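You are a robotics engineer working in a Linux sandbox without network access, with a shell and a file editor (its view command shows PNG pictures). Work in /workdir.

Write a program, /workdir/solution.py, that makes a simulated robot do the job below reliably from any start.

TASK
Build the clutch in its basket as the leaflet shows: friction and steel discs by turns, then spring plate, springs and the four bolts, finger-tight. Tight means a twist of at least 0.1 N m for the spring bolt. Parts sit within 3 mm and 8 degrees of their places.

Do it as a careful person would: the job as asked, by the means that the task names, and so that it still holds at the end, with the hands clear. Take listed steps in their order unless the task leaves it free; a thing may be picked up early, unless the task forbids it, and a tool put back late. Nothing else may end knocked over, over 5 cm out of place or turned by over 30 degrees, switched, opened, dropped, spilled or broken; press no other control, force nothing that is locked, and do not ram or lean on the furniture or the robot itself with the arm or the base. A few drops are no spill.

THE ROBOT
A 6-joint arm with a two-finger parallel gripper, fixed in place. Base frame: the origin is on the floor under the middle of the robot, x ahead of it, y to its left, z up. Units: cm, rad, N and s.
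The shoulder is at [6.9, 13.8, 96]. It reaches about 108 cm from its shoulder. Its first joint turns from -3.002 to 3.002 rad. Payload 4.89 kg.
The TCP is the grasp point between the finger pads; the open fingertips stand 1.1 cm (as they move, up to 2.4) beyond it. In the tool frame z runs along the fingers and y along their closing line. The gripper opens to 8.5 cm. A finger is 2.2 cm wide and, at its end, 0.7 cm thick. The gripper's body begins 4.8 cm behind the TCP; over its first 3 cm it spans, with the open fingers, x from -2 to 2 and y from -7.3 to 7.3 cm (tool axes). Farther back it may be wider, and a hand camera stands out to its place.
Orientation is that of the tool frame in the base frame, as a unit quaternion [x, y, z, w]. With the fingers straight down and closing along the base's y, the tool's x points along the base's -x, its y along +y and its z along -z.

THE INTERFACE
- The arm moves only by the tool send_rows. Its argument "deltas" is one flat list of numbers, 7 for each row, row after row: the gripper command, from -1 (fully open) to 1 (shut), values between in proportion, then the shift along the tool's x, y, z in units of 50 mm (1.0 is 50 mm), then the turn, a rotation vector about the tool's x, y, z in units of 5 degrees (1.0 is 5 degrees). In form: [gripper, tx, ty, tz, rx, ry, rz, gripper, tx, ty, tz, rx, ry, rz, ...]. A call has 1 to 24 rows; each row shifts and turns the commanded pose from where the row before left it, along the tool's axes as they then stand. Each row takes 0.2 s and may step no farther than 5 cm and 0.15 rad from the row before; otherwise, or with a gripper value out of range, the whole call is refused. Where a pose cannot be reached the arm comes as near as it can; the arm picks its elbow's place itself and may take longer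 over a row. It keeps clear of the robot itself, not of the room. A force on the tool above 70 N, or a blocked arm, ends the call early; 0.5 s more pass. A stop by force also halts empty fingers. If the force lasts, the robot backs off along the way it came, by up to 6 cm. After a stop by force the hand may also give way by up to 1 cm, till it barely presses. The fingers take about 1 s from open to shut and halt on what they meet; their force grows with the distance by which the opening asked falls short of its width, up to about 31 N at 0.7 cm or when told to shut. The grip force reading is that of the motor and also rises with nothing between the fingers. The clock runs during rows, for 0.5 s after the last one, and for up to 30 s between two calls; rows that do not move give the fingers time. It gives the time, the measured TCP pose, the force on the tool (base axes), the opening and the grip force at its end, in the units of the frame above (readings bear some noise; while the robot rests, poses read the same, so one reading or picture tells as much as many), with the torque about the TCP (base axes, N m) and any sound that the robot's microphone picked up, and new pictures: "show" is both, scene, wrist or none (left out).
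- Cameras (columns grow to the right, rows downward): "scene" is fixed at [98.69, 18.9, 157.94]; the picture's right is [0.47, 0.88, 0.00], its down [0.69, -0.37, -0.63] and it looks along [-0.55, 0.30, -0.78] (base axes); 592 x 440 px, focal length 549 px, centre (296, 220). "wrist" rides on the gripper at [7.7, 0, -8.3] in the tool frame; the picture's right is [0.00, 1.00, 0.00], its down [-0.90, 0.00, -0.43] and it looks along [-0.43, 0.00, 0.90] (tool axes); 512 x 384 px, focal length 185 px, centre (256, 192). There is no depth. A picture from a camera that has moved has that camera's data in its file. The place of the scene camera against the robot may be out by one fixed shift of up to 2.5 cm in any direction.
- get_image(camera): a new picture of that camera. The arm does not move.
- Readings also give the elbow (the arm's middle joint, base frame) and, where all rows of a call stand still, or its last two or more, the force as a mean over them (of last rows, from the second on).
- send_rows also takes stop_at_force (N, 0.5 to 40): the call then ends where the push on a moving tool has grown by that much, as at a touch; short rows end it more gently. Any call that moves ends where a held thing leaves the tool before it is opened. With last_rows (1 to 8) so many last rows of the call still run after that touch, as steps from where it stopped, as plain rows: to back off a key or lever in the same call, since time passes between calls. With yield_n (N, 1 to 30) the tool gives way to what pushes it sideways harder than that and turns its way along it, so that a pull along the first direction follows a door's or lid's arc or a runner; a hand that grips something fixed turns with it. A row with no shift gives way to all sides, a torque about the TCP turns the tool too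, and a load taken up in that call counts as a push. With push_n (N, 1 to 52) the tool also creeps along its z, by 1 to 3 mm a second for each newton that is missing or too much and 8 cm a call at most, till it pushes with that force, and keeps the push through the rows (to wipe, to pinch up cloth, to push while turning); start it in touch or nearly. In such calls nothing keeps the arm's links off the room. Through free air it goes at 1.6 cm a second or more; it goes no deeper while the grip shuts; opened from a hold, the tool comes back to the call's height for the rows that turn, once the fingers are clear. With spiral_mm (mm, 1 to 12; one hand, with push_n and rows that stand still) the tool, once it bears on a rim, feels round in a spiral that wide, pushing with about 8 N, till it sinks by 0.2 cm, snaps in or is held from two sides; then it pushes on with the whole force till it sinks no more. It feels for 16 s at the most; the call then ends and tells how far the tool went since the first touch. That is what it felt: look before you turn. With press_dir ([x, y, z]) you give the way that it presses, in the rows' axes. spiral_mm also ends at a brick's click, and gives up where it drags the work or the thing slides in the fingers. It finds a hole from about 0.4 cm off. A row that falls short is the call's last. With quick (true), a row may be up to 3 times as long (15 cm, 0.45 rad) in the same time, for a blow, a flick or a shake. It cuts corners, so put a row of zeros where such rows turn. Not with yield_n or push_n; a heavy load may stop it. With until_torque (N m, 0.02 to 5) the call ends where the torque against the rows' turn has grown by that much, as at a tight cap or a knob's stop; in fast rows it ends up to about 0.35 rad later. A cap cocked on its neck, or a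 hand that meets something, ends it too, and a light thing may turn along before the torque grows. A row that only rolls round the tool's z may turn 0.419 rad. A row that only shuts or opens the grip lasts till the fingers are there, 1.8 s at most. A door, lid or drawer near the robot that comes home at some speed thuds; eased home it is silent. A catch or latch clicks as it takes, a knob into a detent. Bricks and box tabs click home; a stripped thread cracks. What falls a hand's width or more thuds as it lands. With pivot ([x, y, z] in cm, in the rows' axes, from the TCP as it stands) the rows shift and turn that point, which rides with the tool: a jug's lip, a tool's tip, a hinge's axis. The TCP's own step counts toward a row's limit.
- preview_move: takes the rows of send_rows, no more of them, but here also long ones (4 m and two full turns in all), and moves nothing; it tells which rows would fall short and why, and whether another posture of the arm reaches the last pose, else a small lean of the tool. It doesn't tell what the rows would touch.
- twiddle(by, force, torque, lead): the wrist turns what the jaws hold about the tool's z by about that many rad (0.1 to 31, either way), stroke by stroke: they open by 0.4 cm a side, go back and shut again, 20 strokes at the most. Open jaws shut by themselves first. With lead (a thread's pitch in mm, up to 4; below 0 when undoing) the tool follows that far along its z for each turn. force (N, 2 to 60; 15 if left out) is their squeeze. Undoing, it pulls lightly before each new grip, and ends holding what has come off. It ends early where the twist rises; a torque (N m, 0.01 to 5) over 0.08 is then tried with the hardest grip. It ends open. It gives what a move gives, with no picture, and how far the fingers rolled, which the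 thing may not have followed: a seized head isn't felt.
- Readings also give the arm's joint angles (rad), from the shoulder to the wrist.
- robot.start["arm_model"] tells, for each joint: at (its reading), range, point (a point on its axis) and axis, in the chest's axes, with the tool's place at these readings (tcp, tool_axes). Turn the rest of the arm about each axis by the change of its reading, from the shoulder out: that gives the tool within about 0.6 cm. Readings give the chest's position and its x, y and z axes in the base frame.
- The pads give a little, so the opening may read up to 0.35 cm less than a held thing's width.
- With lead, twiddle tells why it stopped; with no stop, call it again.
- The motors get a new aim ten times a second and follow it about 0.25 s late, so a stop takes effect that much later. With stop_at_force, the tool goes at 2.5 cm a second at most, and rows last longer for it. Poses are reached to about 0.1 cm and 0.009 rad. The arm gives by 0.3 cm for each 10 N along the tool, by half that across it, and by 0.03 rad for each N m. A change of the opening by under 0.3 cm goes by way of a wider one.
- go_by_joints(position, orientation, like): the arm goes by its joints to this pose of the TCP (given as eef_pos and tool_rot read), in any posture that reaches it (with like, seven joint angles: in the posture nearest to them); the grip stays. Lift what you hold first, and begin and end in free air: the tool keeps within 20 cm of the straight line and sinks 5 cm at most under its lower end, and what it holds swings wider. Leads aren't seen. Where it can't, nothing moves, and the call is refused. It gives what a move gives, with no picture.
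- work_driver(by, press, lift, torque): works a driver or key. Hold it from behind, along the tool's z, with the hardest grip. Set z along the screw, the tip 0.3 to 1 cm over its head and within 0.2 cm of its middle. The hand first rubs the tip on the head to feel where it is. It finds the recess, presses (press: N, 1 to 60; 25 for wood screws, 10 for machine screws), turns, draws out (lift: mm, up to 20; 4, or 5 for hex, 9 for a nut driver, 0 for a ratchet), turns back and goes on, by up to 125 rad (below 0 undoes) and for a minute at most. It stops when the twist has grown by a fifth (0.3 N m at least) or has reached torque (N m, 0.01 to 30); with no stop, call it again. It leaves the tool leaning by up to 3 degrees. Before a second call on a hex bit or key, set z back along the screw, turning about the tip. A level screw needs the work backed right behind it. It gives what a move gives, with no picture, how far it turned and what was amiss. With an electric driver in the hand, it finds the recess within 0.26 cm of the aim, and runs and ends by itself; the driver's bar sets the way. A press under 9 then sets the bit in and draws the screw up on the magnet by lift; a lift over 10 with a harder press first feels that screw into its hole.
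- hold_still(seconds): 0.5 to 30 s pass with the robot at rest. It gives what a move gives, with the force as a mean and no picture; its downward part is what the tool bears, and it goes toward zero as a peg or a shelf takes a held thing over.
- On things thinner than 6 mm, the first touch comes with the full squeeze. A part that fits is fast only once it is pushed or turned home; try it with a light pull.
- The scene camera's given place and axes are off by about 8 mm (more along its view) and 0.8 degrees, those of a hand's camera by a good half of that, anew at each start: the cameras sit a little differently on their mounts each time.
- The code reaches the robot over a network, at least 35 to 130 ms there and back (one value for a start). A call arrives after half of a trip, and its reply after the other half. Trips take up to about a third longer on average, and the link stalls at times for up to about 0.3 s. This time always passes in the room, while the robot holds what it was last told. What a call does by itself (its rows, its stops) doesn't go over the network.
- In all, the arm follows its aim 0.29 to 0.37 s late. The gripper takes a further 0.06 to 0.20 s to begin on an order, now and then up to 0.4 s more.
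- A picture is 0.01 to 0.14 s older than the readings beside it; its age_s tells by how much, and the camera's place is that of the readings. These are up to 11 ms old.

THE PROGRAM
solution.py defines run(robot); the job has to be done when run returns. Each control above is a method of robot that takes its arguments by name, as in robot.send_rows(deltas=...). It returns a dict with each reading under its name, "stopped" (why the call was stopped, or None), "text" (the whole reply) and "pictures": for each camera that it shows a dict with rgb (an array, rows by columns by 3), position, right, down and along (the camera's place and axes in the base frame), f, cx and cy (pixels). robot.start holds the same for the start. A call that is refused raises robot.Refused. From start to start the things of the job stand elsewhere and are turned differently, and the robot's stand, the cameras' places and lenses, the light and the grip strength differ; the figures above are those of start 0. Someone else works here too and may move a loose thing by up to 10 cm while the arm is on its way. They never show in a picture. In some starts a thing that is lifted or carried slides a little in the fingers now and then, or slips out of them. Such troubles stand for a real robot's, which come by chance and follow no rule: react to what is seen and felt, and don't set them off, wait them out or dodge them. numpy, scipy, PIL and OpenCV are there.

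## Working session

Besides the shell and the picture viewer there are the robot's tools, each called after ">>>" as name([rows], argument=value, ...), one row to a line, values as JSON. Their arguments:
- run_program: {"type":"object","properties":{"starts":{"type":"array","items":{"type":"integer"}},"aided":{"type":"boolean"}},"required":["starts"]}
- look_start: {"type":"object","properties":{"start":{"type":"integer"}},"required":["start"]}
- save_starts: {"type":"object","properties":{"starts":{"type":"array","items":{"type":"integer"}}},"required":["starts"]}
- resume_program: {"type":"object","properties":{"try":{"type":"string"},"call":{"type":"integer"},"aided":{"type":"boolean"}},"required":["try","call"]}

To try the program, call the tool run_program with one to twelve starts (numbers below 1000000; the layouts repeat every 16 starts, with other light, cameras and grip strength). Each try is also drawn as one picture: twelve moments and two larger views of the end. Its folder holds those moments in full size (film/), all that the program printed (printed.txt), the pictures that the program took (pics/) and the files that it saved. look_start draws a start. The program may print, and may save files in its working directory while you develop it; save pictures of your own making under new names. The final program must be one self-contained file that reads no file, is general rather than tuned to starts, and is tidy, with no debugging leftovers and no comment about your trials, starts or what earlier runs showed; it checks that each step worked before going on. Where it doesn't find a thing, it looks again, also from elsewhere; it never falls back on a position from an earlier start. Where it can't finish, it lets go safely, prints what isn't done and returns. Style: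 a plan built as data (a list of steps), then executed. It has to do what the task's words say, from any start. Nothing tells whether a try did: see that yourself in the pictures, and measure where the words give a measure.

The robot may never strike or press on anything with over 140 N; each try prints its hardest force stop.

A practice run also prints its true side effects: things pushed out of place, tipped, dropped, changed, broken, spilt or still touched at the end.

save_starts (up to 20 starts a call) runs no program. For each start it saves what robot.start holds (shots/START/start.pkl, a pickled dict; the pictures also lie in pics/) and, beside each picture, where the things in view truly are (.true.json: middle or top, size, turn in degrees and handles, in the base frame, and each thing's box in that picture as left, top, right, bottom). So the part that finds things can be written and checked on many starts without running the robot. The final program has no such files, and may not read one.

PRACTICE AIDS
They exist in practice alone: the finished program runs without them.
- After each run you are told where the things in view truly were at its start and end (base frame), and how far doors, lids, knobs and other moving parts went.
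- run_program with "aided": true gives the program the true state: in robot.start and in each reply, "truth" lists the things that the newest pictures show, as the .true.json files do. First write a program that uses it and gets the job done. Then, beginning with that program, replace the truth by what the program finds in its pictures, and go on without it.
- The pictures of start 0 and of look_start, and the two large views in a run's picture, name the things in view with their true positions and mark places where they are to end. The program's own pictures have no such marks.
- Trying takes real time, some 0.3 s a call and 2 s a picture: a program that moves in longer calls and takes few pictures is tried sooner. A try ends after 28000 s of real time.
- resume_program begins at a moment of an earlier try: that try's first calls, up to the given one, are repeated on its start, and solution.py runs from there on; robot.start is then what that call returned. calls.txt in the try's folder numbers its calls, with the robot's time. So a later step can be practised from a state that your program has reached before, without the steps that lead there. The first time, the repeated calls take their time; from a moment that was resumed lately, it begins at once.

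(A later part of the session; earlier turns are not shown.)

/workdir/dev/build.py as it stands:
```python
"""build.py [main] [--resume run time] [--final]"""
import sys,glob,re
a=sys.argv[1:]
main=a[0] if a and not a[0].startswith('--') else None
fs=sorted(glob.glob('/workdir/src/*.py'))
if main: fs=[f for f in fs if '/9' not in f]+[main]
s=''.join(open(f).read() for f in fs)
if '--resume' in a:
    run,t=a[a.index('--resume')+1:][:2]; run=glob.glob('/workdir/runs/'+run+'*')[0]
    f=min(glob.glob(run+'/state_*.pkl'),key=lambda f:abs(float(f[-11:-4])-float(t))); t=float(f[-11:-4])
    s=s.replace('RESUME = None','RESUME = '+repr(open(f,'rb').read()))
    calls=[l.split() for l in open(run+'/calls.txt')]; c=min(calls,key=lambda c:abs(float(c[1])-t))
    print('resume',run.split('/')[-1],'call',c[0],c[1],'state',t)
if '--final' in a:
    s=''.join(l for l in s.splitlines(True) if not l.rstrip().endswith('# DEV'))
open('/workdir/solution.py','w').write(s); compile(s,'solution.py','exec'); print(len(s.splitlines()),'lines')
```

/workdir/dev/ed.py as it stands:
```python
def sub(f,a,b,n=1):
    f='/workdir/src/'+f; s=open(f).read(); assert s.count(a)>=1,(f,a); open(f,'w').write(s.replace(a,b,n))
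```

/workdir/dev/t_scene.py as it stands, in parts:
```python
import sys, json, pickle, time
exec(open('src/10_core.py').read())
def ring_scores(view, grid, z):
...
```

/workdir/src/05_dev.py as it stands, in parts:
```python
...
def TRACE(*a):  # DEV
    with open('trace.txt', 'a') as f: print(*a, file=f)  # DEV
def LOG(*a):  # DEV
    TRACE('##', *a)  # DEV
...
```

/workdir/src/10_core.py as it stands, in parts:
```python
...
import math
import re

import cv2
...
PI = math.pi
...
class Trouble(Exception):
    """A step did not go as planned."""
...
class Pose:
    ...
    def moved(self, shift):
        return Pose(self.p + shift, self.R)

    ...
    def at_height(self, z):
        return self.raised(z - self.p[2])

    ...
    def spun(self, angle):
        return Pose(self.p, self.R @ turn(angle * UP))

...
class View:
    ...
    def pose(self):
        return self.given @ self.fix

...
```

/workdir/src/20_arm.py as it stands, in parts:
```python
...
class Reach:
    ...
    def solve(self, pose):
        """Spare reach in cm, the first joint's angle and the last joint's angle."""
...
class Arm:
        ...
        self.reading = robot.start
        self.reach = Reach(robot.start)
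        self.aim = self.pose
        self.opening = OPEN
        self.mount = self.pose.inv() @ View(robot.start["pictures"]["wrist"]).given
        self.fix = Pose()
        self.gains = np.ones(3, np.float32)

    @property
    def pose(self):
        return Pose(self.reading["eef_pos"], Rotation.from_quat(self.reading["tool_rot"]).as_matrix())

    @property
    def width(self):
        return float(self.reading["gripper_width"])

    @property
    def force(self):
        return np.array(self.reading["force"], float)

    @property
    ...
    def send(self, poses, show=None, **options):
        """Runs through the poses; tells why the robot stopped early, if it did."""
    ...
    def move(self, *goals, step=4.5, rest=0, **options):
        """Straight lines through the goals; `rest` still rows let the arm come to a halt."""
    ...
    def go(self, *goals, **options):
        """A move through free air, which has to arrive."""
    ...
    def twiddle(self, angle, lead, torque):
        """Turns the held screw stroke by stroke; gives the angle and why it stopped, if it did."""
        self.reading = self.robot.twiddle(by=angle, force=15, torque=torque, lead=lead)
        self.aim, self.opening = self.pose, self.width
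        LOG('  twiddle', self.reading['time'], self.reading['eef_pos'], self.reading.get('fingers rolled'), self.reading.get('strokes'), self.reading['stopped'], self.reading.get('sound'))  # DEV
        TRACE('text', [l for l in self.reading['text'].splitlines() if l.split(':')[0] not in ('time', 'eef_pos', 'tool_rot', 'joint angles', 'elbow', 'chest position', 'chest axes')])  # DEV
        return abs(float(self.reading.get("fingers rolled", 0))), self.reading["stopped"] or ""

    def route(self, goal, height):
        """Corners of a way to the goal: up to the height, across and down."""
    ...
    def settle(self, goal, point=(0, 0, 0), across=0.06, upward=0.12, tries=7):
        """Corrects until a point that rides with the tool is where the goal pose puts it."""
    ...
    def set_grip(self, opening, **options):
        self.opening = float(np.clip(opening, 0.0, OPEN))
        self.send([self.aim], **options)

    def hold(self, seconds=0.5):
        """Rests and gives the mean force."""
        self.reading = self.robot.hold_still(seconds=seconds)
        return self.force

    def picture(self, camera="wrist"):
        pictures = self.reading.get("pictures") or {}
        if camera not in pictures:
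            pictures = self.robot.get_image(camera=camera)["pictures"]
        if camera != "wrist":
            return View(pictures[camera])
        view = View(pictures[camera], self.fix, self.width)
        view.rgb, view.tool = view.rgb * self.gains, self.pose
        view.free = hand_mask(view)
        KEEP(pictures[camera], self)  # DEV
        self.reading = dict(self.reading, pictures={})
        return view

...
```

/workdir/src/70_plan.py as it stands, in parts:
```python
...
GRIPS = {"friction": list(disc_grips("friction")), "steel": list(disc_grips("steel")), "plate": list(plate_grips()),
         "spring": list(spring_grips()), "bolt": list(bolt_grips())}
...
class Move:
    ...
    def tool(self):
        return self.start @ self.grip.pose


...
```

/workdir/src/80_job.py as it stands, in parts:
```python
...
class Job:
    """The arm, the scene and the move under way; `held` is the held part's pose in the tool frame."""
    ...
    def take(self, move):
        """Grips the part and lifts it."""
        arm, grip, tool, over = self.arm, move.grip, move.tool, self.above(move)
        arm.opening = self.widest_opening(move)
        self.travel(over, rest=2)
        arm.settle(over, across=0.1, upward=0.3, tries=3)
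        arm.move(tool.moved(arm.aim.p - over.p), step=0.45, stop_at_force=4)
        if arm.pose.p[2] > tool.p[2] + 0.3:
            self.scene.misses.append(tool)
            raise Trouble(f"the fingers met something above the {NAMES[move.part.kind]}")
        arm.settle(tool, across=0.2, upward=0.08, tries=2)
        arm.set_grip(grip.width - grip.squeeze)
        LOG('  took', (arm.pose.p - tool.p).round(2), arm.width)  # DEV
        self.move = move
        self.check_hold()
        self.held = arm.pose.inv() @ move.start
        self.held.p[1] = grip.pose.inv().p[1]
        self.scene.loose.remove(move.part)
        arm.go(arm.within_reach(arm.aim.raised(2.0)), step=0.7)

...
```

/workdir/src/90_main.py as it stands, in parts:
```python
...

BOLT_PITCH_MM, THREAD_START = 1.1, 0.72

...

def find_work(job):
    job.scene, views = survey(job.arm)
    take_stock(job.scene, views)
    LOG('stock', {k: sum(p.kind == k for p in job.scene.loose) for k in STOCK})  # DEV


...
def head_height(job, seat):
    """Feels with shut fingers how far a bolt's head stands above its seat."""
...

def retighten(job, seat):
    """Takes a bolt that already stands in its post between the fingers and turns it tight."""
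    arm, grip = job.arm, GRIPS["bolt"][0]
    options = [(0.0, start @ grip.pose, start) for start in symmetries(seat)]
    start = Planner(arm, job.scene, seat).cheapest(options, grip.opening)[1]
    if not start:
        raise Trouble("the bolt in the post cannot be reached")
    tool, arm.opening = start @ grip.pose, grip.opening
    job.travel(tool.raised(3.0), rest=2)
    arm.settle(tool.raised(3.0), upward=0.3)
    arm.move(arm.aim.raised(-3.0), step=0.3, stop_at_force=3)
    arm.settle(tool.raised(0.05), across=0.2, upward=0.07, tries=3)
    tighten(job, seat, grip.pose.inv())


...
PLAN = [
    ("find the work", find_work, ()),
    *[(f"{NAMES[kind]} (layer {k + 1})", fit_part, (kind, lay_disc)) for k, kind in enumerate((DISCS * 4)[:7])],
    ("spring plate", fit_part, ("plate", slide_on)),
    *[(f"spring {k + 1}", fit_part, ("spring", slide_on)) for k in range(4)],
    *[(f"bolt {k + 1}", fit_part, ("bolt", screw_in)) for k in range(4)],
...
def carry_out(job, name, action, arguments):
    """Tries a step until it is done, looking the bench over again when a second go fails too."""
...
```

>>> run_program(starts=[48,49,50,51,54,57])

```text
start 48: the program ran to its end; ended at 2442 s after 401 calls; force stops 0; side effects: none; picture: runs/023_start48/film.png
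truly, at the start (base frame, cm): friction disc middle [24.8, 49.2, 75.5], turned 1.0 degrees; toothed steel disc middle [62.5, 47.8, 75.5], turned 11.0 degrees; friction disc middle [10.4, 49.1, 75.5], turned 23.0 degrees; toothed steel disc middle [76.8, 48.7, 75.5], turned 25.0 degrees; friction disc middle [24.7, 63.6, 75.5], turned 45.0 degrees; toothed steel disc middle [61.6, 62.2, 75.5], turned 39.0 degrees; friction disc middle [10.3, 63.5, 75.5], turned 67.0 degrees; spring plate middle [72.2, 65.7, 76.4], turned -76.0 degrees; clutch spring middle [28.8, 47.8, 76.9], turned 132.0 degrees; clutch spring middle [43.6, 52.1, 75.2], turned -164.0 degrees; clutch spring middle [45.3, 47.9, 77.1], turned 0.0 degrees; clutch spring middle [47.1, 52.1, 75.2], turned 164.0 degrees; spring bolt middle [36.1, 42.9, 75.8], turned 0.0 degrees; spring bolt middle [32.9, 38.6, 75.1], turned 26.0 degrees; spring bolt middle [45.3, 42.9, 75.8], turned 0.0 degrees; spring bolt middle [49.9, 42.9, 75.8], turned 0.0 degrees
truly, at the end (base frame, cm): friction disc middle [43.0, 63.1, 79.0], turned 180.0 degrees; spring plate middle [43.0, 63.0, 80.2], turned -89.0 degrees; clutch spring middle [41.1, 64.8, 80.9], turned 172.0 degrees; clutch spring middle [41.1, 61.2, 80.9], turned 131.0 degrees; clutch spring middle [44.8, 64.8, 80.9], turned -45.0 degrees; clutch spring middle [44.8, 61.2, 80.9], turned -152.0 degrees; spring bolt middle [41.2, 64.8, 82.2], turned 3.0 degrees; spring bolt middle [44.8, 61.2, 82.2], turned 16.0 degrees; spring bolt middle [44.8, 64.8, 82.2], turned -55.0 degrees; spring bolt middle [41.2, 61.2, 82.1], turned 42.0 degrees; clutch leaflet middle [49.1, 87.8, 87.3], turned -11.0 degrees; bolt holder middle [42.7, 45.5, 75.4], turned -1.0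 degrees; disc board middle [69.2, 55.4, 74.7], turned 4.0 degrees; disc board middle [17.5, 56.3, 74.7], turned 1.0 degrees
bolt 1: the bolt does not screw home
bolt 2: the bolt does not screw home
The clutch is built.

start 49: the program ran to its end; ended at 1433 s after 357 calls; force stops 0; side effects: none; picture: runs/023_start49/film.png
truly, at the start (base frame, cm): friction disc middle [44.8, 33.9, 75.5], turned -45.0 degrees; toothed steel disc middle [71.9, 4.9, 75.5], turned -36.0 degrees; friction disc middle [34.6, 44.1, 75.5], turned -23.0 degrees; toothed steel disc middle [82.5, -4.9, 75.5], turned -22.0 degrees; friction disc middle [55.0, 44.0, 75.5], turned -1.0 degrees; toothed steel disc middle [81.6, 15.5, 75.5], turned -8.0 degrees; friction disc middle [44.9, 54.2, 75.5], turned 21.0 degrees; spring plate middle [83.8, 6.6, 76.6], turned 97.0 degrees; clutch spring middle [58.3, 32.2, 75.2], turned -13.0 degrees; clutch spring middle [63.1, 25.1, 75.2], turned -11.0 degrees; clutch spring middle [65.8, 22.9, 75.2], turned 50.0 degrees; clutch spring middle [70.9, 23.4, 77.2], turned -115.0 degrees; spring bolt middle [47.5, 18.8, 75.1], turned 122.0 degrees; spring bolt middle [55.6, 19.2, 75.8], turned -45.0 degrees; spring bolt middle [54.3, 12.2, 75.1], turned 4.0 degrees; spring bolt middle [58.5, 10.0, 75.1], turned 175.0 degrees
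truly, at the end (base frame, cm): friction disc middle [71.5, 31.8, 79.0], turned -105.0 degrees; spring plate middle [71.5, 31.8, 80.2], turned 45.0 degrees; clutch spring middle [71.4, 29.2, 80.9], turned 49.0 degrees; clutch spring middle [68.8, 31.7, 80.9], turned -64.0 degrees; clutch spring middle [71.4, 34.5, 80.9], turned 105.0 degrees; clutch spring middle [74.0, 31.7, 80.9], turned 169.0 degrees; spring bolt middle [68.8, 31.8, 82.1], turned 110.0 degrees; spring bolt middle [74.0, 31.8, 82.2], turned -43.0 degrees; spring bolt middle [71.4, 29.2, 82.2], turned 79.0 degrees; spring bolt middle [71.4, 34.4, 82.2], turned 166.0 degrees; clutch leaflet middle [90.8, 46.5, 87.3], turned -44.0 degrees; bolt holder middle [59.1, 19.4, 75.4], turned -45.0 degrees; disc board middle [82.0, 5.3, 74.7], turned -43.0 degrees; disc board middle [44.8, 44.1, 74.7], turned -45.0 degrees
The clutch is built.

start 50: the program ran to its end; ended at 1607 s after 418 calls; force stops 0; side effects: none; picture: runs/023_start50/film.png
truly, at the start (base frame, cm): friction disc middle [56.1, 35.6, 75.5], turned -45.0 degrees; toothed steel disc middle [81.6, 8.7, 75.5], turned -37.0 degrees; friction disc middle [45.9, 45.7, 75.5], turned -23.0 degrees; toothed steel disc middle [91.9, -1.4, 75.5], turned -23.0 degrees; friction disc middle [66.2, 45.8, 75.5], turned -1.0 degrees; toothed steel disc middle [91.7, 19.0, 75.5], turned -10.0 degrees; friction disc middle [56.0, 55.9, 75.5], turned 21.0 degrees; spring plate middle [97.5, 17.5, 76.5], turned -44.0 degrees; clutch spring middle [66.6, 31.5, 75.2], turned 122.0 degrees; clutch spring middle [72.8, 27.2, 77.2], turned 87.0 degrees; clutch spring middle [71.4, 22.8, 75.2], turned -119.0 degrees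; clutch spring middle [76.4, 15.2, 75.2], turned 138.0 degrees; spring bolt middle [59.4, 22.5, 75.8], turned -45.0 degrees; spring bolt middle [57.3, 15.3, 75.1], turned -90.0 degrees; spring bolt middle [63.6, 11.4, 75.1], turned 67.0 degrees; spring bolt middle [67.5, 7.3, 75.1], turned -37.0 degrees
truly, at the end (base frame, cm): friction disc middle [78.5, 31.9, 79.0], turned -105.0 degrees; spring plate middle [78.5, 31.8, 80.2], turned -45.0 degrees; clutch spring middle [75.9, 31.9, 80.9], turned 109.0 degrees; clutch spring middle [81.1, 31.9, 80.9], turned 38.0 degrees; clutch spring middle [78.6, 34.5, 80.9], turned -89.0 degrees; clutch spring middle [78.5, 29.1, 80.9], turned 93.0 degrees; spring bolt middle [81.1, 31.8, 82.2], turned -41.0 degrees; spring bolt middle [78.5, 29.2, 82.2], turned 118.0 degrees; spring bolt middle [78.5, 34.4, 82.2], turned 54.0 degrees; spring bolt middle [75.9, 31.8, 82.1], turned -13.0 degrees; bolt holder middle [66.0, 19.4, 75.4], turned -44.0 degrees; clutch leaflet middle [96.9, 44.8, 87.3], turned -42.0 degrees; disc board middle [91.8, 8.8, 74.7], turned -44.0 degrees; disc board middle [56.0, 45.8, 74.7], turned -45.0 degrees
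friction disc (layer 7): the arm was stopped: stopped in row 3: the held thing left the tool; the commanded pose is now the measured one
The clutch is built.

start 51: the program ran to its end; ended at 1514 s after 356 calls; force stops 0; side effects: none; picture: runs/023_start51/film.png
truly, at the start (base frame, cm): friction disc middle [49.0, 36.5, 75.5], turned -48.0 degrees; toothed steel disc middle [77.0, 11.4, 75.5], turned -37.0 degrees; friction disc middle [39.2, 47.2, 75.5], turned -26.0 degrees; toothed steel disc middle [87.1, 1.6, 75.5], turned -31.0 degrees; friction disc middle [59.6, 46.2, 75.5], turned -4.0 degrees; toothed steel disc middle [86.9, 21.8, 75.5], turned -9.0 degrees; friction disc middle [49.9, 56.9, 75.5], turned 18.0 degrees; spring plate middle [96.1, 3.4, 76.3], turned 170.0 degrees; clutch spring middle [59.4, 29.6, 77.1], turned -45.0 degrees; clutch spring middle [63.9, 31.6, 75.2], turned 167.0 degrees; clutch spring middle [67.1, 21.3, 77.1], turned 47.0 degrees; clutch spring middle [75.7, 14.5, 76.8], turned 37.0 degrees; spring bolt middle [55.9, 26.0, 75.8], turned -45.0 degrees; spring bolt middle [59.1, 22.8, 75.8], turned -45.0 degrees; spring bolt middle [62.4, 19.5, 75.8], turned -45.0 degrees; spring bolt middle [70.5, 3.2, 75.1], turned -64.0 degrees
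truly, at the end (base frame, cm): friction disc middle [74.9, 35.4, 79.0], turned -105.0 degrees; friction disc middle [74.9, 35.3, 78.5], turned -165.0 degrees; spring plate middle [74.9, 35.4, 80.2], turned -135.0 degrees; clutch spring middle [72.4, 35.4, 80.9], turned -101.0 degrees; clutch spring middle [77.5, 35.3, 80.9], turned 119.0 degrees; clutch spring middle [74.9, 37.9, 80.9], turned 19.0 degrees; clutch spring middle [74.9, 32.7, 80.9], turned 89.0 degrees; spring bolt middle [72.4, 35.4, 82.1], turned -64.0 degrees; spring bolt middle [75.0, 38.0, 82.2], turned -73.0 degrees; spring bolt middle [77.6, 35.4, 82.2], turned -40.0 degrees; spring bolt middle [75.0, 32.8, 82.2], turned -102.0 degrees; clutch leaflet middle [94.8, 47.3, 87.3], turned -32.0 degrees; bolt holder middle [62.6, 22.9, 75.4], turned -45.0 degrees; disc board middle [49.4, 46.7, 74.7], turned -48.0 degrees; disc board middle [87.1, 11.6, 74.7], turned -44.0 degrees
The clutch is built.

start 54: the program ran to its end; ended at 1273 s after 339 calls; force stops 0; side effects: none; picture: runs/023_start54/film.png
truly, at the start (base frame, cm): friction disc middle [18.1, 64.7, 75.5], turned -1.0 degrees; toothed steel disc middle [57.6, 64.2, 75.5], turned 5.0 degrees; friction disc middle [3.7, 65.0, 75.5], turned 21.0 degrees; toothed steel disc middle [72.0, 63.6, 75.5], turned 19.0 degrees; friction disc middle [18.4, 79.1, 75.5], turned 43.0 degrees; toothed steel disc middle [58.2, 78.6, 75.5], turned 33.0 degrees; friction disc middle [4.0, 79.4, 75.5], turned 65.0 degrees; spring plate middle [68.7, 82.8, 76.3], turned 74.0 degrees; clutch spring middle [32.3, 66.4, 75.2], turned 110.0 degrees; clutch spring middle [35.7, 62.9, 77.1], turned 0.0 degrees; clutch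 spring middle [43.2, 67.9, 75.2], turned -57.0 degrees; clutch spring middle [44.9, 59.5, 77.1], turned -24.0 degrees; spring bolt middle [29.6, 54.0, 75.1], turned 119.0 degrees; spring bolt middle [35.7, 57.9, 75.8], turned 0.0 degrees; spring bolt middle [36.2, 52.2, 75.1], turned 166.0 degrees; spring bolt middle [47.9, 53.1, 75.1], turned 2.0 degrees
truly, at the end (base frame, cm): friction disc middle [38.1, 78.0, 78.0], turned 0.0 degrees; friction disc middle [38.0, 78.1, 79.0], turned -60.0 degrees; friction disc middle [38.0, 78.0, 77.5], turned 120.0 degrees; friction disc middle [38.0, 77.9, 78.5], turned 60.0 degrees; spring plate middle [38.0, 78.0, 80.2], turned 90.0 degrees; clutch spring middle [36.1, 79.8, 80.9], turned 139.0 degrees; clutch spring middle [36.2, 76.2, 80.9], turned -40.0 degrees; clutch spring middle [39.9, 79.9, 80.9], turned -102.0 degrees; clutch spring middle [39.9, 76.2, 80.9], turned 27.0 degrees; spring bolt middle [36.2, 79.8, 82.2], turned 123.0 degrees; spring bolt middle [39.8, 79.8, 82.2], turned 0.0 degrees; spring bolt middle [36.2, 76.2, 82.1], turned 168.0 degrees; spring bolt middle [39.8, 76.2, 82.2], turned 10.0 degrees; clutch leaflet middle [30.4, 102.7, 87.3], turned -3.0 degrees; bolt holder middle [38.0, 60.5, 75.4], turned 0.0 degrees; disc board middle [65.1, 71.1, 74.7], turned -2.0 degrees
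The clutch is built.

start 57: the program ran to its end; ended at 1381 s after 314 calls; force stops 0; side effects: none; picture: runs/023_start57/film.png
truly, at the start (base frame, cm): friction disc middle [17.4, 54.9, 75.5], turned -1.0 degrees; toothed steel disc middle [58.1, 53.6, 75.5], turned 10.0 degrees; friction disc middle [3.0, 55.2, 75.5], turned 21.0 degrees; toothed steel disc middle [72.5, 54.3, 75.5], turned 24.0 degrees; friction disc middle [17.7, 69.3, 75.5], turned 43.0 degrees; toothed steel disc middle [56.7, 67.8, 75.5], turned 42.0 degrees; friction disc middle [3.3, 69.6, 75.5], turned 65.0 degrees; spring plate middle [62.8, 68.2, 76.5], turned -81.0 degrees; clutch spring middle [32.1, 56.4, 75.2], turned -33.0 degrees; clutch spring middle [35.7, 52.9, 77.1], turned 0.0 degrees; clutch spring middle [40.8, 58.8, 75.2], turned -8.0 degrees; clutch spring middle [52.1, 59.1, 75.8], turned -71.0 degrees; spring bolt middle [33.5, 43.5, 75.1], turned -46.0 degrees; spring bolt middle [35.7, 47.9, 75.8], turned 0.0 degrees; spring bolt middle [40.3, 47.9, 75.8], turned 0.0 degrees; spring bolt middle [46.4, 43.5, 75.1], turned 29.0 degrees
truly, at the end (base frame, cm): friction disc middle [38.0, 68.0, 79.0], turned -60.0 degrees; friction disc middle [38.1, 68.0, 78.5], turned -120.0 degrees; spring plate middle [38.0, 68.0, 80.2], turned -91.0 degrees; clutch spring middle [36.3, 69.8, 80.9], turned -2.0 degrees; clutch spring middle [36.2, 66.1, 80.9], turned -38.0 degrees; clutch spring middle [39.9, 69.7, 80.9], turned -56.0 degrees; clutch spring middle [39.8, 66.1, 80.9], turned -35.0 degrees; spring bolt middle [36.2, 66.1, 82.1], turned -65.0 degrees; spring bolt middle [36.2, 69.8, 82.2], turned 3.0 degrees; spring bolt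 middle [39.9, 69.8, 82.2], turned 2.0 degrees; spring bolt middle [39.9, 66.1, 82.2], turned 29.0 degrees; clutch leaflet middle [44.1, 91.7, 87.3], turned 9.0 degrees; bolt holder middle [38.2, 50.5, 75.4], turned 0.0 degrees; disc board middle [64.9, 61.2, 74.7], turned 3.0 degrees; disc board middle [10.3, 62.2, 74.7], turned -1.0 degrees
The clutch is built.
```

```bash
cd /workdir; grep -E "twiddle|tight|trouble" runs/023_start48/trace.txt | cut -c1-170; grep "^text" runs/023_start48/trace.txt | sed -n '3,6p' | cut -c1-700; for s in 49 50 51 54 57; do echo $s; grep -E "twiddle|tight" runs/023_start$s/trace.txt | awk '/twiddle/{printf "%s/%s/%s ", $6,$7,$8} /tight/{print $3,$4}'; done
```

```text
##   twiddle 604.9 [44.76, 64.87, 85.4] 19.024 7 None None
##   twiddle 664.3 [44.82, 64.89, 85.03] 15.708 6 None None
##   twiddle 732.6 [44.78, 64.84, 85.02] 10.838 8 None None
##   twiddle 800.1 [44.79, 64.86, 84.95] 10.455 9 None None
##   twiddle 867.9 [44.78, 64.84, 84.93] 15.551 8 None None
##   twiddle 930.8 [44.81, 64.86, 84.88] 12.235 7 None None
##   twiddle 995.8 [44.81, 64.91, 84.96] 12.235 7 None None
##   tight False 0.1
## trouble: the bolt does not screw home
##   twiddle 1085.8 [44.82, 64.85, 84.92] 9.931 9 None None
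##   twiddle 1149.9 [44.78, 64.86, 84.92] 7.505 9 None None
##   twiddle 1216.3 [44.85, 64.87, 84.99] 8.116 9 the twist at the wrist rose to the torque asked for None
##   tight True 0.09
##   twiddle 1307.3 [41.09, 64.87, 85.37] 19.024 7 None None
##   twiddle 1367.2 [41.17, 64.84, 85.13] 15.708 6 None None
##   twiddle 1427.6 [41.17, 64.86, 84.96] 12.584 7 None None
##   twiddle 1494.7 [41.19, 64.9, 84.92] 9.809 8 None None
##   twiddle 1573.6 [41.15, 64.83, 84.93] 6.842 10 None None
##   twiddle 1637.9 [41.15, 64.82, 84.98] 4.852 10 None None
##   twiddle 1711.0 [41.13, 64.85, 84.92] 5.899 11 None None
##   tight False 0.09
## trouble: the bolt does not screw home
##   twiddle 1795.4 [41.17, 64.87, 84.92] 14.137 7 None None
##   twiddle 1859.8 [41.18, 64.85, 84.9] 14.329 8 None None
##   twiddle 1928.5 [41.09, 64.75, 84.92] 15.708 6 None None
##   twiddle 1997.2 [41.13, 64.74, 84.91] 15.708 6 None None
##   twiddle 2018.5 [41.12, 64.79, 85.0] 0.349 2 the twist at the wrist rose to the torque asked for None
##   tight True 0.09
##   twiddle 2118.6 [41.12, 61.07, 85.23] 19.024 7 None None
##   twiddle 2179.6 [41.14, 61.13, 85.02] 15.708 6 None None
##   twiddle 2213.9 [41.13, 61.13, 85.0] 3.787 4 the twist at the wrist rose to the torque asked for None
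##   tight True -0.01
##   twiddle 2309.2 [44.81, 61.22, 85.41] 19.024 7 None None
##   twiddle 2380.0 [44.84, 61.16, 85.0] 18.85 7 None None
##   twiddle 2429.9 [44.85, 61.19, 84.96] 3.578 7 the twist at the wrist rose to the torque asked for None
##   tight True 0.09
text ['force: [0.9, 0.0, -0.3]', 'mean force: [0.01, 0.07, -0.06]', 'wrist_torque: [0.0, 0.01, -0.02]', 'gripper_width: 1.93', 'grasp_force: 0.1', 'fingers rolled: 10.838', 'strokes: 8']
text ['force: [0.5, 0.6, 0.3]', 'mean force: [0.01, 0.11, 0.01]', 'wrist_torque: [0.0, -0.02, -0.01]', 'gripper_width: 1.93', 'grasp_force: 0.1', 'fingers rolled: 10.455', 'strokes: 9']
text ['force: [0.6, -0.6, -0.9]', 'mean force: [0.01, -0.05, -0.09]', 'wrist_torque: [-0.03, 0.01, -0.02]', 'gripper_width: 1.93', 'grasp_force: 0.1', 'fingers rolled: 15.551', 'strokes: 8']
text ['force: [-0.6, 0.1, 0.0]', 'mean force: [-0.05, -0.01, 0.01]', 'wrist_torque: [-0.02, 0.01, 0.01]', 'gripper_width: 1.93', 'grasp_force: 0.0', 'fingers rolled: 12.235', 'strokes: 7']
49
85.28]/18.85/7 85.03]/15.708/6 85.0]/3.508/4 True 0.09
85.27]/18.85/7 85.1]/15.708/6 84.93]/2.443/3 True 0.12
85.4]/18.85/7 85.18]/15.708/6 84.97]/2.234/3 True -0.02
85.41]/18.85/7 85.19]/15.708/6 85.06]/3.508/4 True 0.1
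50
85.53]/18.85/7 85.16]/15.708/6 85.11]/3.526/5 True 0.1
85.36]/18.85/7 85.25]/15.708/6 85.14]/2.251/4 True 0.1
85.35]/18.85/7 84.96]/15.708/6 84.89]/2.251/3 True 0.01
85.35]/18.85/7 85.17]/15.708/6 84.94]/8.692/7 84.94]/0.017/2 True 0.1
51
85.36]/18.85/7 85.11]/15.708/6 85.09]/4.817/5 True 0.1
85.54]/18.85/7 85.31]/15.708/6 84.99]/12.566/7 84.98]/3.299/5 True 0.11
85.17]/18.85/7 84.99]/15.708/6 84.94]/3.7/5 True -0.05
85.47]/18.85/7 85.16]/15.708/6 84.94]/9.093/9 True 0.08
54
85.35]/18.85/7 85.12]/15.708/6 85.07]/3.56/4 True 0.11
85.38]/18.85/7 85.14]/15.708/6 85.04]/3.578/4 True 0.12
85.28]/18.85/7 85.09]/15.708/6 85.07]/2.286/3 True 0.01
85.46]/19.024/7 85.03]/15.533/6 84.95]/3.578/4 True 0.14
57
85.55]/19.024/7 85.15]/15.708/6 84.95]/7.278/9 85.0]/1.78/4 True 0.09
85.43]/18.85/7 85.06]/15.708/6 84.98]/7.278/8 84.98]/0.017/2 True 0.08
85.35]/19.024/7 85.14]/15.708/6 85.13]/3.264/4 True -0.04
85.41]/19.024/7 85.22]/15.708/6 85.12]/4.311/7 True 0.1
```

View /workdir/runs/023_start48/film.png

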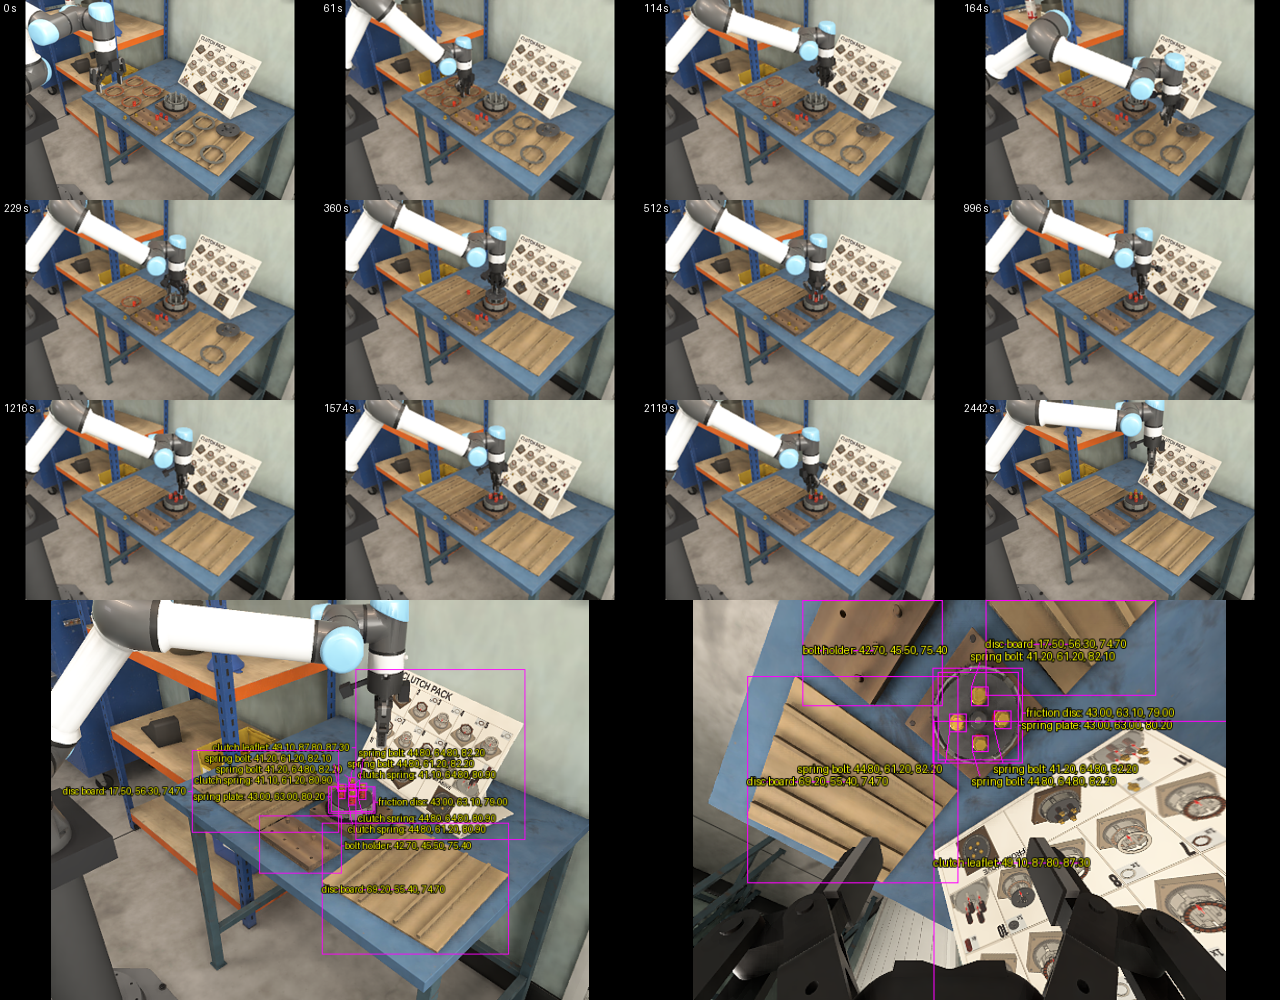

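```bash
cd /workdir && grep -n twiddle runs/023_start48/calls.txt | head -4 | cut -c1-150; cat > dev/main_tq.py <<'E'

def run(robot):
    r = robot.start
    print(r['eef_pos'], r['gripper_width'], r['joint angles'])
    def rows(g, rz, n=1, **o):
        return robot.send_rows(deltas=[g, 0, 0, 0, 0, 0, rz / math.radians(5)] * n, **o)
    op = 1 - 2 * 2.1 / 8.5
    for stroke in range(3):
        j = r['joint angles'][-1]
        r = rows(op, 0)
        back = -PI / 3 * math.floor((j + 2.6) / (PI / 3))
        if back < 0: r = rows(op, back / 16, 16)
        r = rows(1, 0)
        print('stroke', stroke, r['joint angles'][-1], r['gripper_width'], r['grasp_force'])
        out = []
        for k in range(22):
            r = rows(1, 0.12)
            out.append('%.2f/%.2f' % (r['wrist_torque'][2], r['gripper_width']))
        print(' '.join(out))
E
python3 dev/build.py dev/main_tq.py
```

```text
256:256 604.9 s twiddle
257:257 664.3 s twiddle
260:260 732.6 s twiddle
261:261 800.1 s twiddle
1859 lines
```

>>> resume_program(try="023_start48", call=259)

```text
start 48: the program ran to its end; ended at 614 s after 75 calls; force stops 0; side effects: none; picture: runs/024_start48/film.png
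truly, at the start (base frame, cm): friction disc middle [24.8, 49.2, 75.5], turned 1.0 degrees; toothed steel disc middle [62.5, 47.8, 75.5], turned 11.0 degrees; friction disc middle [10.4, 49.1, 75.5], turned 23.0 degrees; toothed steel disc middle [76.8, 48.7, 75.5], turned 25.0 degrees; friction disc middle [24.7, 63.6, 75.5], turned 45.0 degrees; toothed steel disc middle [61.6, 62.2, 75.5], turned 39.0 degrees; friction disc middle [10.3, 63.5, 75.5], turned 67.0 degrees; spring plate middle [72.2, 65.7, 76.4], turned -76.0 degrees; clutch spring middle [28.8, 47.8, 76.9], turned 132.0 degrees; clutch spring middle [43.6, 52.1, 75.2], turned -164.0 degrees; clutch spring middle [45.3, 47.9, 77.1], turned 0.0 degrees; clutch spring middle [47.1, 52.1, 75.2], turned 164.0 degrees; spring bolt middle [36.1, 42.9, 75.8], turned 0.0 degrees; spring bolt middle [32.9, 38.6, 75.1], turned 26.0 degrees; spring bolt middle [45.3, 42.9, 75.8], turned 0.0 degrees; spring bolt middle [49.9, 42.9, 75.8], turned 0.0 degrees
truly, at the end (base frame, cm): friction disc middle [43.0, 63.0, 79.0], turned 180.0 degrees; friction disc middle [42.9, 63.0, 78.5], turned -60.0 degrees; spring plate middle [43.0, 63.0, 80.2], turned -90.0 degrees; clutch spring middle [24.5, 61.4, 75.8], turned 126.0 degrees; clutch spring middle [43.6, 52.1, 75.2], turned -164.0 degrees; clutch spring middle [44.9, 64.8, 80.9], turned -59.0 degrees; clutch spring middle [47.1, 52.1, 75.2], turned 164.0 degrees; spring bolt middle [36.1, 42.9, 75.8], turned 0.0 degrees; spring bolt middle [32.9, 38.6, 75.1], turned 26.0 degrees; spring bolt middle [45.3, 42.9, 75.8], turned 0.0 degrees; spring bolt middle [49.9, 42.9, 75.8], turned 0.0 degrees; bolt holder middle [43.0, 45.5, 75.4], turned 0.0 degrees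; clutch leaflet middle [49.1, 87.8, 87.3], turned -11.0 degrees; disc board middle [69.2, 55.4, 74.7], turned 4.0 degrees; disc board middle [17.5, 56.3, 74.7], turned 1.0 degrees
[45.45, 64.77, 86.32] 1.89 [0.845, 0.737, 0.0, 1.292, 2.066, 1.566, -0.721]
stroke 0 -1.763 0.01 17.7
0.01/0.01 0.00/0.01 -0.02/0.01 -0.01/0.01 0.02/0.01 0.00/0.01 0.00/0.01 0.03/0.01 0.00/0.01 0.02/0.01 0.00/0.01 0.00/0.01 -0.01/0.01 0.05/0.01 -0.01/0.01 -0.01/0.01 0.01/0.01 -0.03/0.01 -0.01/0.01 -0.01/0.01 0.00/0.01 0.02/0.01
stroke 1 -2.26 0.01 18.2
-0.02/0.01 0.00/0.01 -0.02/0.01 0.02/0.01 -0.01/0.01 0.00/0.01 -0.01/0.01 -0.02/0.01 0.01/0.01 0.04/0.01 -0.02/0.01 0.01/0.01 -0.01/0.01 -0.04/0.01 0.00/0.01 0.01/0.01 0.00/0.01 0.03/0.01 -0.01/0.01 0.01/0.01 -0.01/0.01 -0.02/0.01
stroke 2 -1.717 0.0 18.1
0.00/0.00 -0.02/0.00 0.01/0.00 -0.04/0.00 0.01/0.00 -0.02/0.00 -0.01/0.00 -0.02/0.00 -0.03/0.00 0.00/0.00 -0.02/0.00 -0.03/0.00 -0.02/0.00 0.00/0.00 -0.01/0.00 0.00/0.00 0.01/0.00 -0.01/0.00 0.01/0.00 0.00/0.00 0.04/0.00 0.00/0.00
```

```bash
cd /workdir && python3 - <<'E'
s=open('src/90_main.py').read()
s=s[:s.index('def run(robot)')]+'''
def strokes(job):
    arm=job.arm; robot=arm.robot; r=arm.reading
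    def rows(g, rz, n=1, **o):
        return robot.send_rows(deltas=[g, 0, 0, 0, 0, 0, rz / math.radians(5)] * n, **o)
    op = 1 - 2 * 2.1 / 8.5
    for stroke in range(3):
        j = r['joint angles'][-1]
        r = rows(op, 0)
        back = -PI / 3 * math.floor((j + 2.6) / (PI / 3))
        if back < 0: r = rows(op, back / 16, 16)
        r = rows(1, 0)
        print('stroke', stroke, r['joint angles'][-1], r['gripper_width'], r['grasp_force'])
        out = []
        for k in range(26):
            r = rows(1, 0.12)
            out.append('%.2f/%.2f' % (r['wrist_torque'][2], r['gripper_width']))
        print(' '.join(out))
    print(robot.hold_still(seconds=2)['text'])
    arm.reading=r; arm.aim=arm.pose; arm.set_grip(2.1)

COUNT=[0]
def tighten(job, seat, held):
    arm = job.arm; k=COUNT[0]; COUNT[0]+=1
    height, home = arm.pose.p[2], seat.pose.p[2] + held.p[2] + 0.05
    for n in range(2 if k==0 else 5):
        r=arm.reading=arm.robot.twiddle(by=31, force=[15,60,30,15][k], torque=0.2, lead=1.1); arm.aim,arm.opening=arm.pose,arm.width
        print(k,r['time'],r['eef_pos'],r['fingers rolled'],r['strokes'],r['gripper_width'],r['stopped'])
        if r['stopped']: break
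        height = max(home, height - r['fingers rolled'] / (2 * PI) * BOLT_PITCH_MM / 10)
        arm.settle(arm.aim.at_height(height), across=0.2, upward=0.07, tries=3)
    if k==0: strokes(job)
    print('head',head_height(job, seat))

def run(robot):
    job=Job(robot)
    for step in PLAN[:1]+PLAN[-4:-1]: carry_out(job,*step)
'''
open('dev/main_tq.py','w').write(s)
E
python3 dev/build.py dev/main_tq.py
```

```text
2059 lines
```

>>> run_program(starts=[48])

```text
start 48: the program ran to its end; ended at 1081 s after 185 calls; force stops 0; side effects: none; picture: runs/025_start48/film.png
truly, at the start (base frame, cm): friction disc middle [24.8, 49.2, 75.5], turned 1.0 degrees; toothed steel disc middle [62.5, 47.8, 75.5], turned 11.0 degrees; friction disc middle [10.4, 49.1, 75.5], turned 23.0 degrees; toothed steel disc middle [76.8, 48.7, 75.5], turned 25.0 degrees; friction disc middle [24.7, 63.6, 75.5], turned 45.0 degrees; toothed steel disc middle [61.6, 62.2, 75.5], turned 39.0 degrees; friction disc middle [10.3, 63.5, 75.5], turned 67.0 degrees; spring plate middle [72.2, 65.7, 76.4], turned -76.0 degrees; clutch spring middle [28.8, 47.8, 76.9], turned 132.0 degrees; clutch spring middle [43.6, 52.1, 75.2], turned -164.0 degrees; clutch spring middle [45.3, 47.9, 77.1], turned 0.0 degrees; clutch spring middle [47.1, 52.1, 75.2], turned 164.0 degrees; spring bolt middle [36.1, 42.9, 75.8], turned 0.0 degrees; spring bolt middle [32.9, 38.6, 75.1], turned 26.0 degrees; spring bolt middle [45.3, 42.9, 75.8], turned 0.0 degrees; spring bolt middle [49.9, 42.9, 75.8], turned 0.0 degrees
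truly, at the end (base frame, cm): friction disc middle [24.8, 49.2, 75.5], turned 1.0 degrees; toothed steel disc middle [62.5, 47.8, 75.5], turned 11.0 degrees; friction disc middle [10.4, 49.1, 75.5], turned 23.0 degrees; toothed steel disc middle [76.8, 48.7, 75.5], turned 25.0 degrees; friction disc middle [24.7, 63.6, 75.5], turned 45.0 degrees; toothed steel disc middle [61.6, 62.2, 75.5], turned 39.0 degrees; friction disc middle [10.3, 63.5, 75.5], turned 67.0 degrees; spring plate middle [72.2, 65.7, 76.4], turned -76.0 degrees; clutch spring middle [28.8, 47.8, 76.9], turned 132.0 degrees; clutch spring middle [43.6, 52.1, 75.2], turned -164.0 degrees; clutch spring middle [45.0, 47.8, 77.1], turned -1.0 degrees; clutch spring middle [47.1, 52.1, 75.2], turned 164.0 degrees; spring bolt middle [41.2, 64.8, 82.2], turned 0.0 degrees; spring bolt middle [32.9, 38.6, 75.1], turned 26.0 degrees; spring bolt middle [44.8, 64.8, 82.2], turned -30.0 degrees; spring bolt middle [41.2, 61.2, 82.1], turned 6.0 degrees
bolt 1: the fingers met something above the bolt
0 155.7 [44.81, 64.82, 85.24] 19.024 7 1.93 None
0 215.3 [44.81, 64.76, 84.99] 15.708 6 1.93 None
stroke 0 -1.573 1.21 21.8
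-0.02/1.21 0.03/1.21 0.03/1.21 0.02/1.21 -0.02/1.21 0.02/1.21 0.00/1.21 -0.01/1.21 0.01/1.21 -0.01/1.21 0.05/1.21 0.02/1.21 0.01/1.21 0.01/1.21 0.01/1.21 0.03/1.21 0.00/1.21 0.00/1.21 0.01/1.21 0.04/1.21 0.04/1.21 0.05/1.21 0.08/1.21 0.16/1.23 0.10/1.23 0.20/1.30
stroke 1 -1.59 1.26 21.2
0.12/1.37 0.12/1.37 0.07/1.37 0.01/1.37 -0.03/1.31 -0.04/1.29 -0.01/1.24 0.16/1.24 0.09/1.33 0.15/1.35 0.07/1.35 0.01/1.35 0.02/1.35 -0.02/1.31 -0.07/1.30 -0.04/1.20 0.20/1.25 0.14/1.32 0.06/1.35 0.09/1.35 0.05/1.35 -0.02/1.35 -0.03/1.33 -0.04/1.25 0.13/1.18 0.10/1.28
stroke 2 -1.611 1.28 21.8
0.15/1.30 0.06/1.37 0.08/1.37 0.03/1.37 -0.04/1.37 -0.07/1.28 -0.09/1.23 0.14/1.23 0.16/1.27 0.11/1.37 0.08/1.37 0.04/1.42 -0.03/1.35 0.00/1.32 -0.08/1.27 0.00/1.21 0.15/1.24 0.14/1.33 0.12/1.39 0.08/1.39 0.06/1.39 0.03/1.39 -0.02/1.31 -0.11/1.27 0.03/1.21 0.20/1.28
time: 304.4
eef_pos: [44.86, 64.8, 85.15]
tool_rot: [0.321, 0.947, 0.0, 0.004]
force: [0.5, 0.1, -0.6]
mean force: [0.01, 0.02, -0.49]
wrist_torque: [0.0, 0.0, 0.14]
gripper_width: 1.28
grasp_force: 21.7
joint angles: [0.855, 0.759, 0.0, 1.274, 2.035, 1.578, 1.508]
elbow: [24.75, 22.25, 126.87]
chest position: [0.0, 0.01, 95.99]
chest axes: [[1.0, 0.0, 0.0], [0.0, 1.0, -0.0001], [0.0, 0.0001, 1.0]]
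head 0.1153340942590404
1 408.4 [41.19, 64.86, 85.43] 19.024 7 2.16 None
1 474.3 [41.16, 64.87, 85.12] 15.708 6 2.13 None
1 556.5 [41.2, 64.84, 84.99] 14.067 8 1.9 None
1 620.0 [41.2, 64.82, 84.92] 13.09 8 1.9 None
1 695.6 [41.2, 64.82, 84.92] 10.838 8 2.13 None
head 0.12533409425904551
2 794.6 [41.18, 61.21, 85.15] 19.024 7 2.11 None
2 855.7 [41.14, 61.13, 84.92] 15.708 6 1.91 None
2 923.7 [41.15, 61.14, 84.85] 10.838 8 1.91 None
2 995.3 [41.13, 61.15, 84.89] 10.472 9 1.91 None
2 1071.0 [41.18, 61.16, 84.8] 16.755 8 1.91 None
head -0.02466590574094596
```

```bash
cd /workdir && grep -B8 "trouble: the fingers met" runs/025_start48/trace.txt | cut -c1-200; python3 - <<'E'
exec(open('dev/ed.py').read())
s=open('src/90_main.py').read()
a=s.index('def tighten('); b=s.index('def retighten(')
s=s[:a]+'''def snug(arm):
    """Turns the bolt on with the hardest grip until it is firm or its head pries the fingers open; gives the twist."""
    flats_back = math.ceil(max(0.0, arm.reach.solve(arm.aim)[2] - 0.3) / (PI / 3))
    arm.go(arm.aim.spun(-flats_back * PI / 3))
    arm.set_grip(0.0)
    twists = [0.0] * 3
    for _ in range(36):
        arm.send([arm.aim.spun(0.07)])
        twists.append(arm.twist())
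        if twists[-1] > FIRM_TWIST or twists[-3] > max(LEAST_TWIST, *twists[-2:]):
            break
    LOG('  snug', arm.reading['grasp_force'], arm.width, np.round(twists[3:], 2).tolist())  # DEV
    arm.set_grip(GRIPS["bolt"][0].opening)
    return max(twists)


def tighten(job, seat, held):
    """Runs the bolt between the fingers down its thread, tightens it and checks that its head is on the post."""
    arm, job.stale = job.arm, True
    start, home, angle = arm.pose.p[2], seat.pose.p[2] + held.p[2] + 0.05, 0.0
    for _ in range(5):
        rolled, stopped = arm.twiddle(min(THREAD_ANGLE - angle, 31), BOLT_PITCH_MM, FIRM_TWIST)
        angle += rolled
        height = max(home, start - angle / (2 * PI) * BOLT_PITCH_MM / 10)
        arm.settle(arm.aim.at_height(height), across=0.2, upward=0.07, tries=3)
        if stopped or angle > THREAD_ANGLE - 1:
            break
    twist, height = snug(arm), head_height(job, seat)
    LOG('  tight', round(twist, 3), round(height, 2))  # DEV
    if twist < LEAST_TWIST or height > THREAD_START / 2:
        raise Trouble("the bolt does not screw home")
    job.stale = False


'''+s[b:]
a=s.index('BOLT_PITCH_MM, THREAD_START = '); b=s.index('def find_work')
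s=s[:a]+'''BOLT_PITCH_MM, THREAD_START, THREAD_ANGLE = 1.1, 0.72, 40.0
LEAST_TWIST, FIRM_TWIST = 0.115, 0.2  # N m


'''+s[b:]
open('src/90_main.py','w').write(s)
sub('10_core.py','import re\n','')
sub('20_arm.py','''gives the angle and why it stopped, if it did."""''','''gives the angle and whether it stopped early."""''')
sub('20_arm.py','''self.reading["stopped"] or ""

    def route''','''bool(self.reading["stopped"])

    def route''')
s=open('src/20_arm.py').read()
s=''.join(l for l in s.splitlines(True) if "TRACE('text'" not in l)
a=s.index('    def hold(self'); b=s.index('    def picture(')
s=s[:a]+'''    def twist(self):
        """The torque about the vertical in N m, as a mean of several readings unless it is plainly small."""
        readings = [self.reading["wrist_torque"][2]]
        while len(readings) < 6 and np.mean(readings) > 0.07:
            self.reading = self.robot.hold_still(seconds=0.5)
            readings.append(self.reading["wrist_torque"][2])
        return float(np.mean(readings))

'''+s[b:]
open('src/20_arm.py','w').write(s)
E
grep -n "\.hold(\|\.force\b" src/*.py | cut -c1-120
```

```text
picture 10 52.1
##   free 2.7 0.05 0.83
##   refit bolt [ 0.02  0.02 -0.  ] tilt 0 0.0 share 0.83 1.05
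## plan 52.1 bolt [  2.2 -20.1   1.9] basket 0.2 w 1.33 lean 0 0 tilt 0 []
send 54.1 [45.16 42.85 81.4 ] [45.27, 42.83, 81.46] [-0.5, 0.2, -0.6] 2.9299999999999997 2.95  
send 55.1 [45.09 42.87 81.37] [45.2, 42.89, 81.57] [0.6, -0.4, 0.6] 2.9299999999999997 2.95  
settled 1 [-0.037 -0.038 -0.165]
send 57.1 [45.09 42.87 78.63] [45.36, 42.9, 79.0] [0.5, 0.0, 0.3] 2.9299999999999997 2.95  
## trouble: the fingers met something above the bolt
src/80_job.py:202:            LOG('  lowered', round(self.height_over(z), 2), self.arm.force)  # DEV
```

```bash
cd /workdir && python3 - <<'E'
exec(open('dev/ed.py').read())
sub('80_job.py','''        arm.move(tool.moved(arm.aim.p - over.p), step=0.45, stop_at_force=4)
        if arm.pose.p[2] > tool.p[2] + 0.3:''','''        stopped = arm.move(tool.moved(arm.aim.p - over.p), step=0.45, stop_at_force=4)
        if stopped and arm.pose.p[2] > tool.p[2] + 0.3:''')
sub('80_job.py','self.arm.force)  # DEV',"self.arm.reading['force'])  # DEV")
sub('20_arm.py','''    @property
    def force(self):
        return np.array(self.reading["force"], float)

''','')
s=open('src/90_main.py').read()
s=s[:s.index('def run(robot)')]+'''
def run(robot):
    job=Job(robot)
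    for step in PLAN[:1]+PLAN[-4:-1]: carry_out(job,*step)
'''
open('dev/main_tq.py','w').write(s)
E
python3 dev/build.py dev/main_tq.py
```

```text
2037 lines
```

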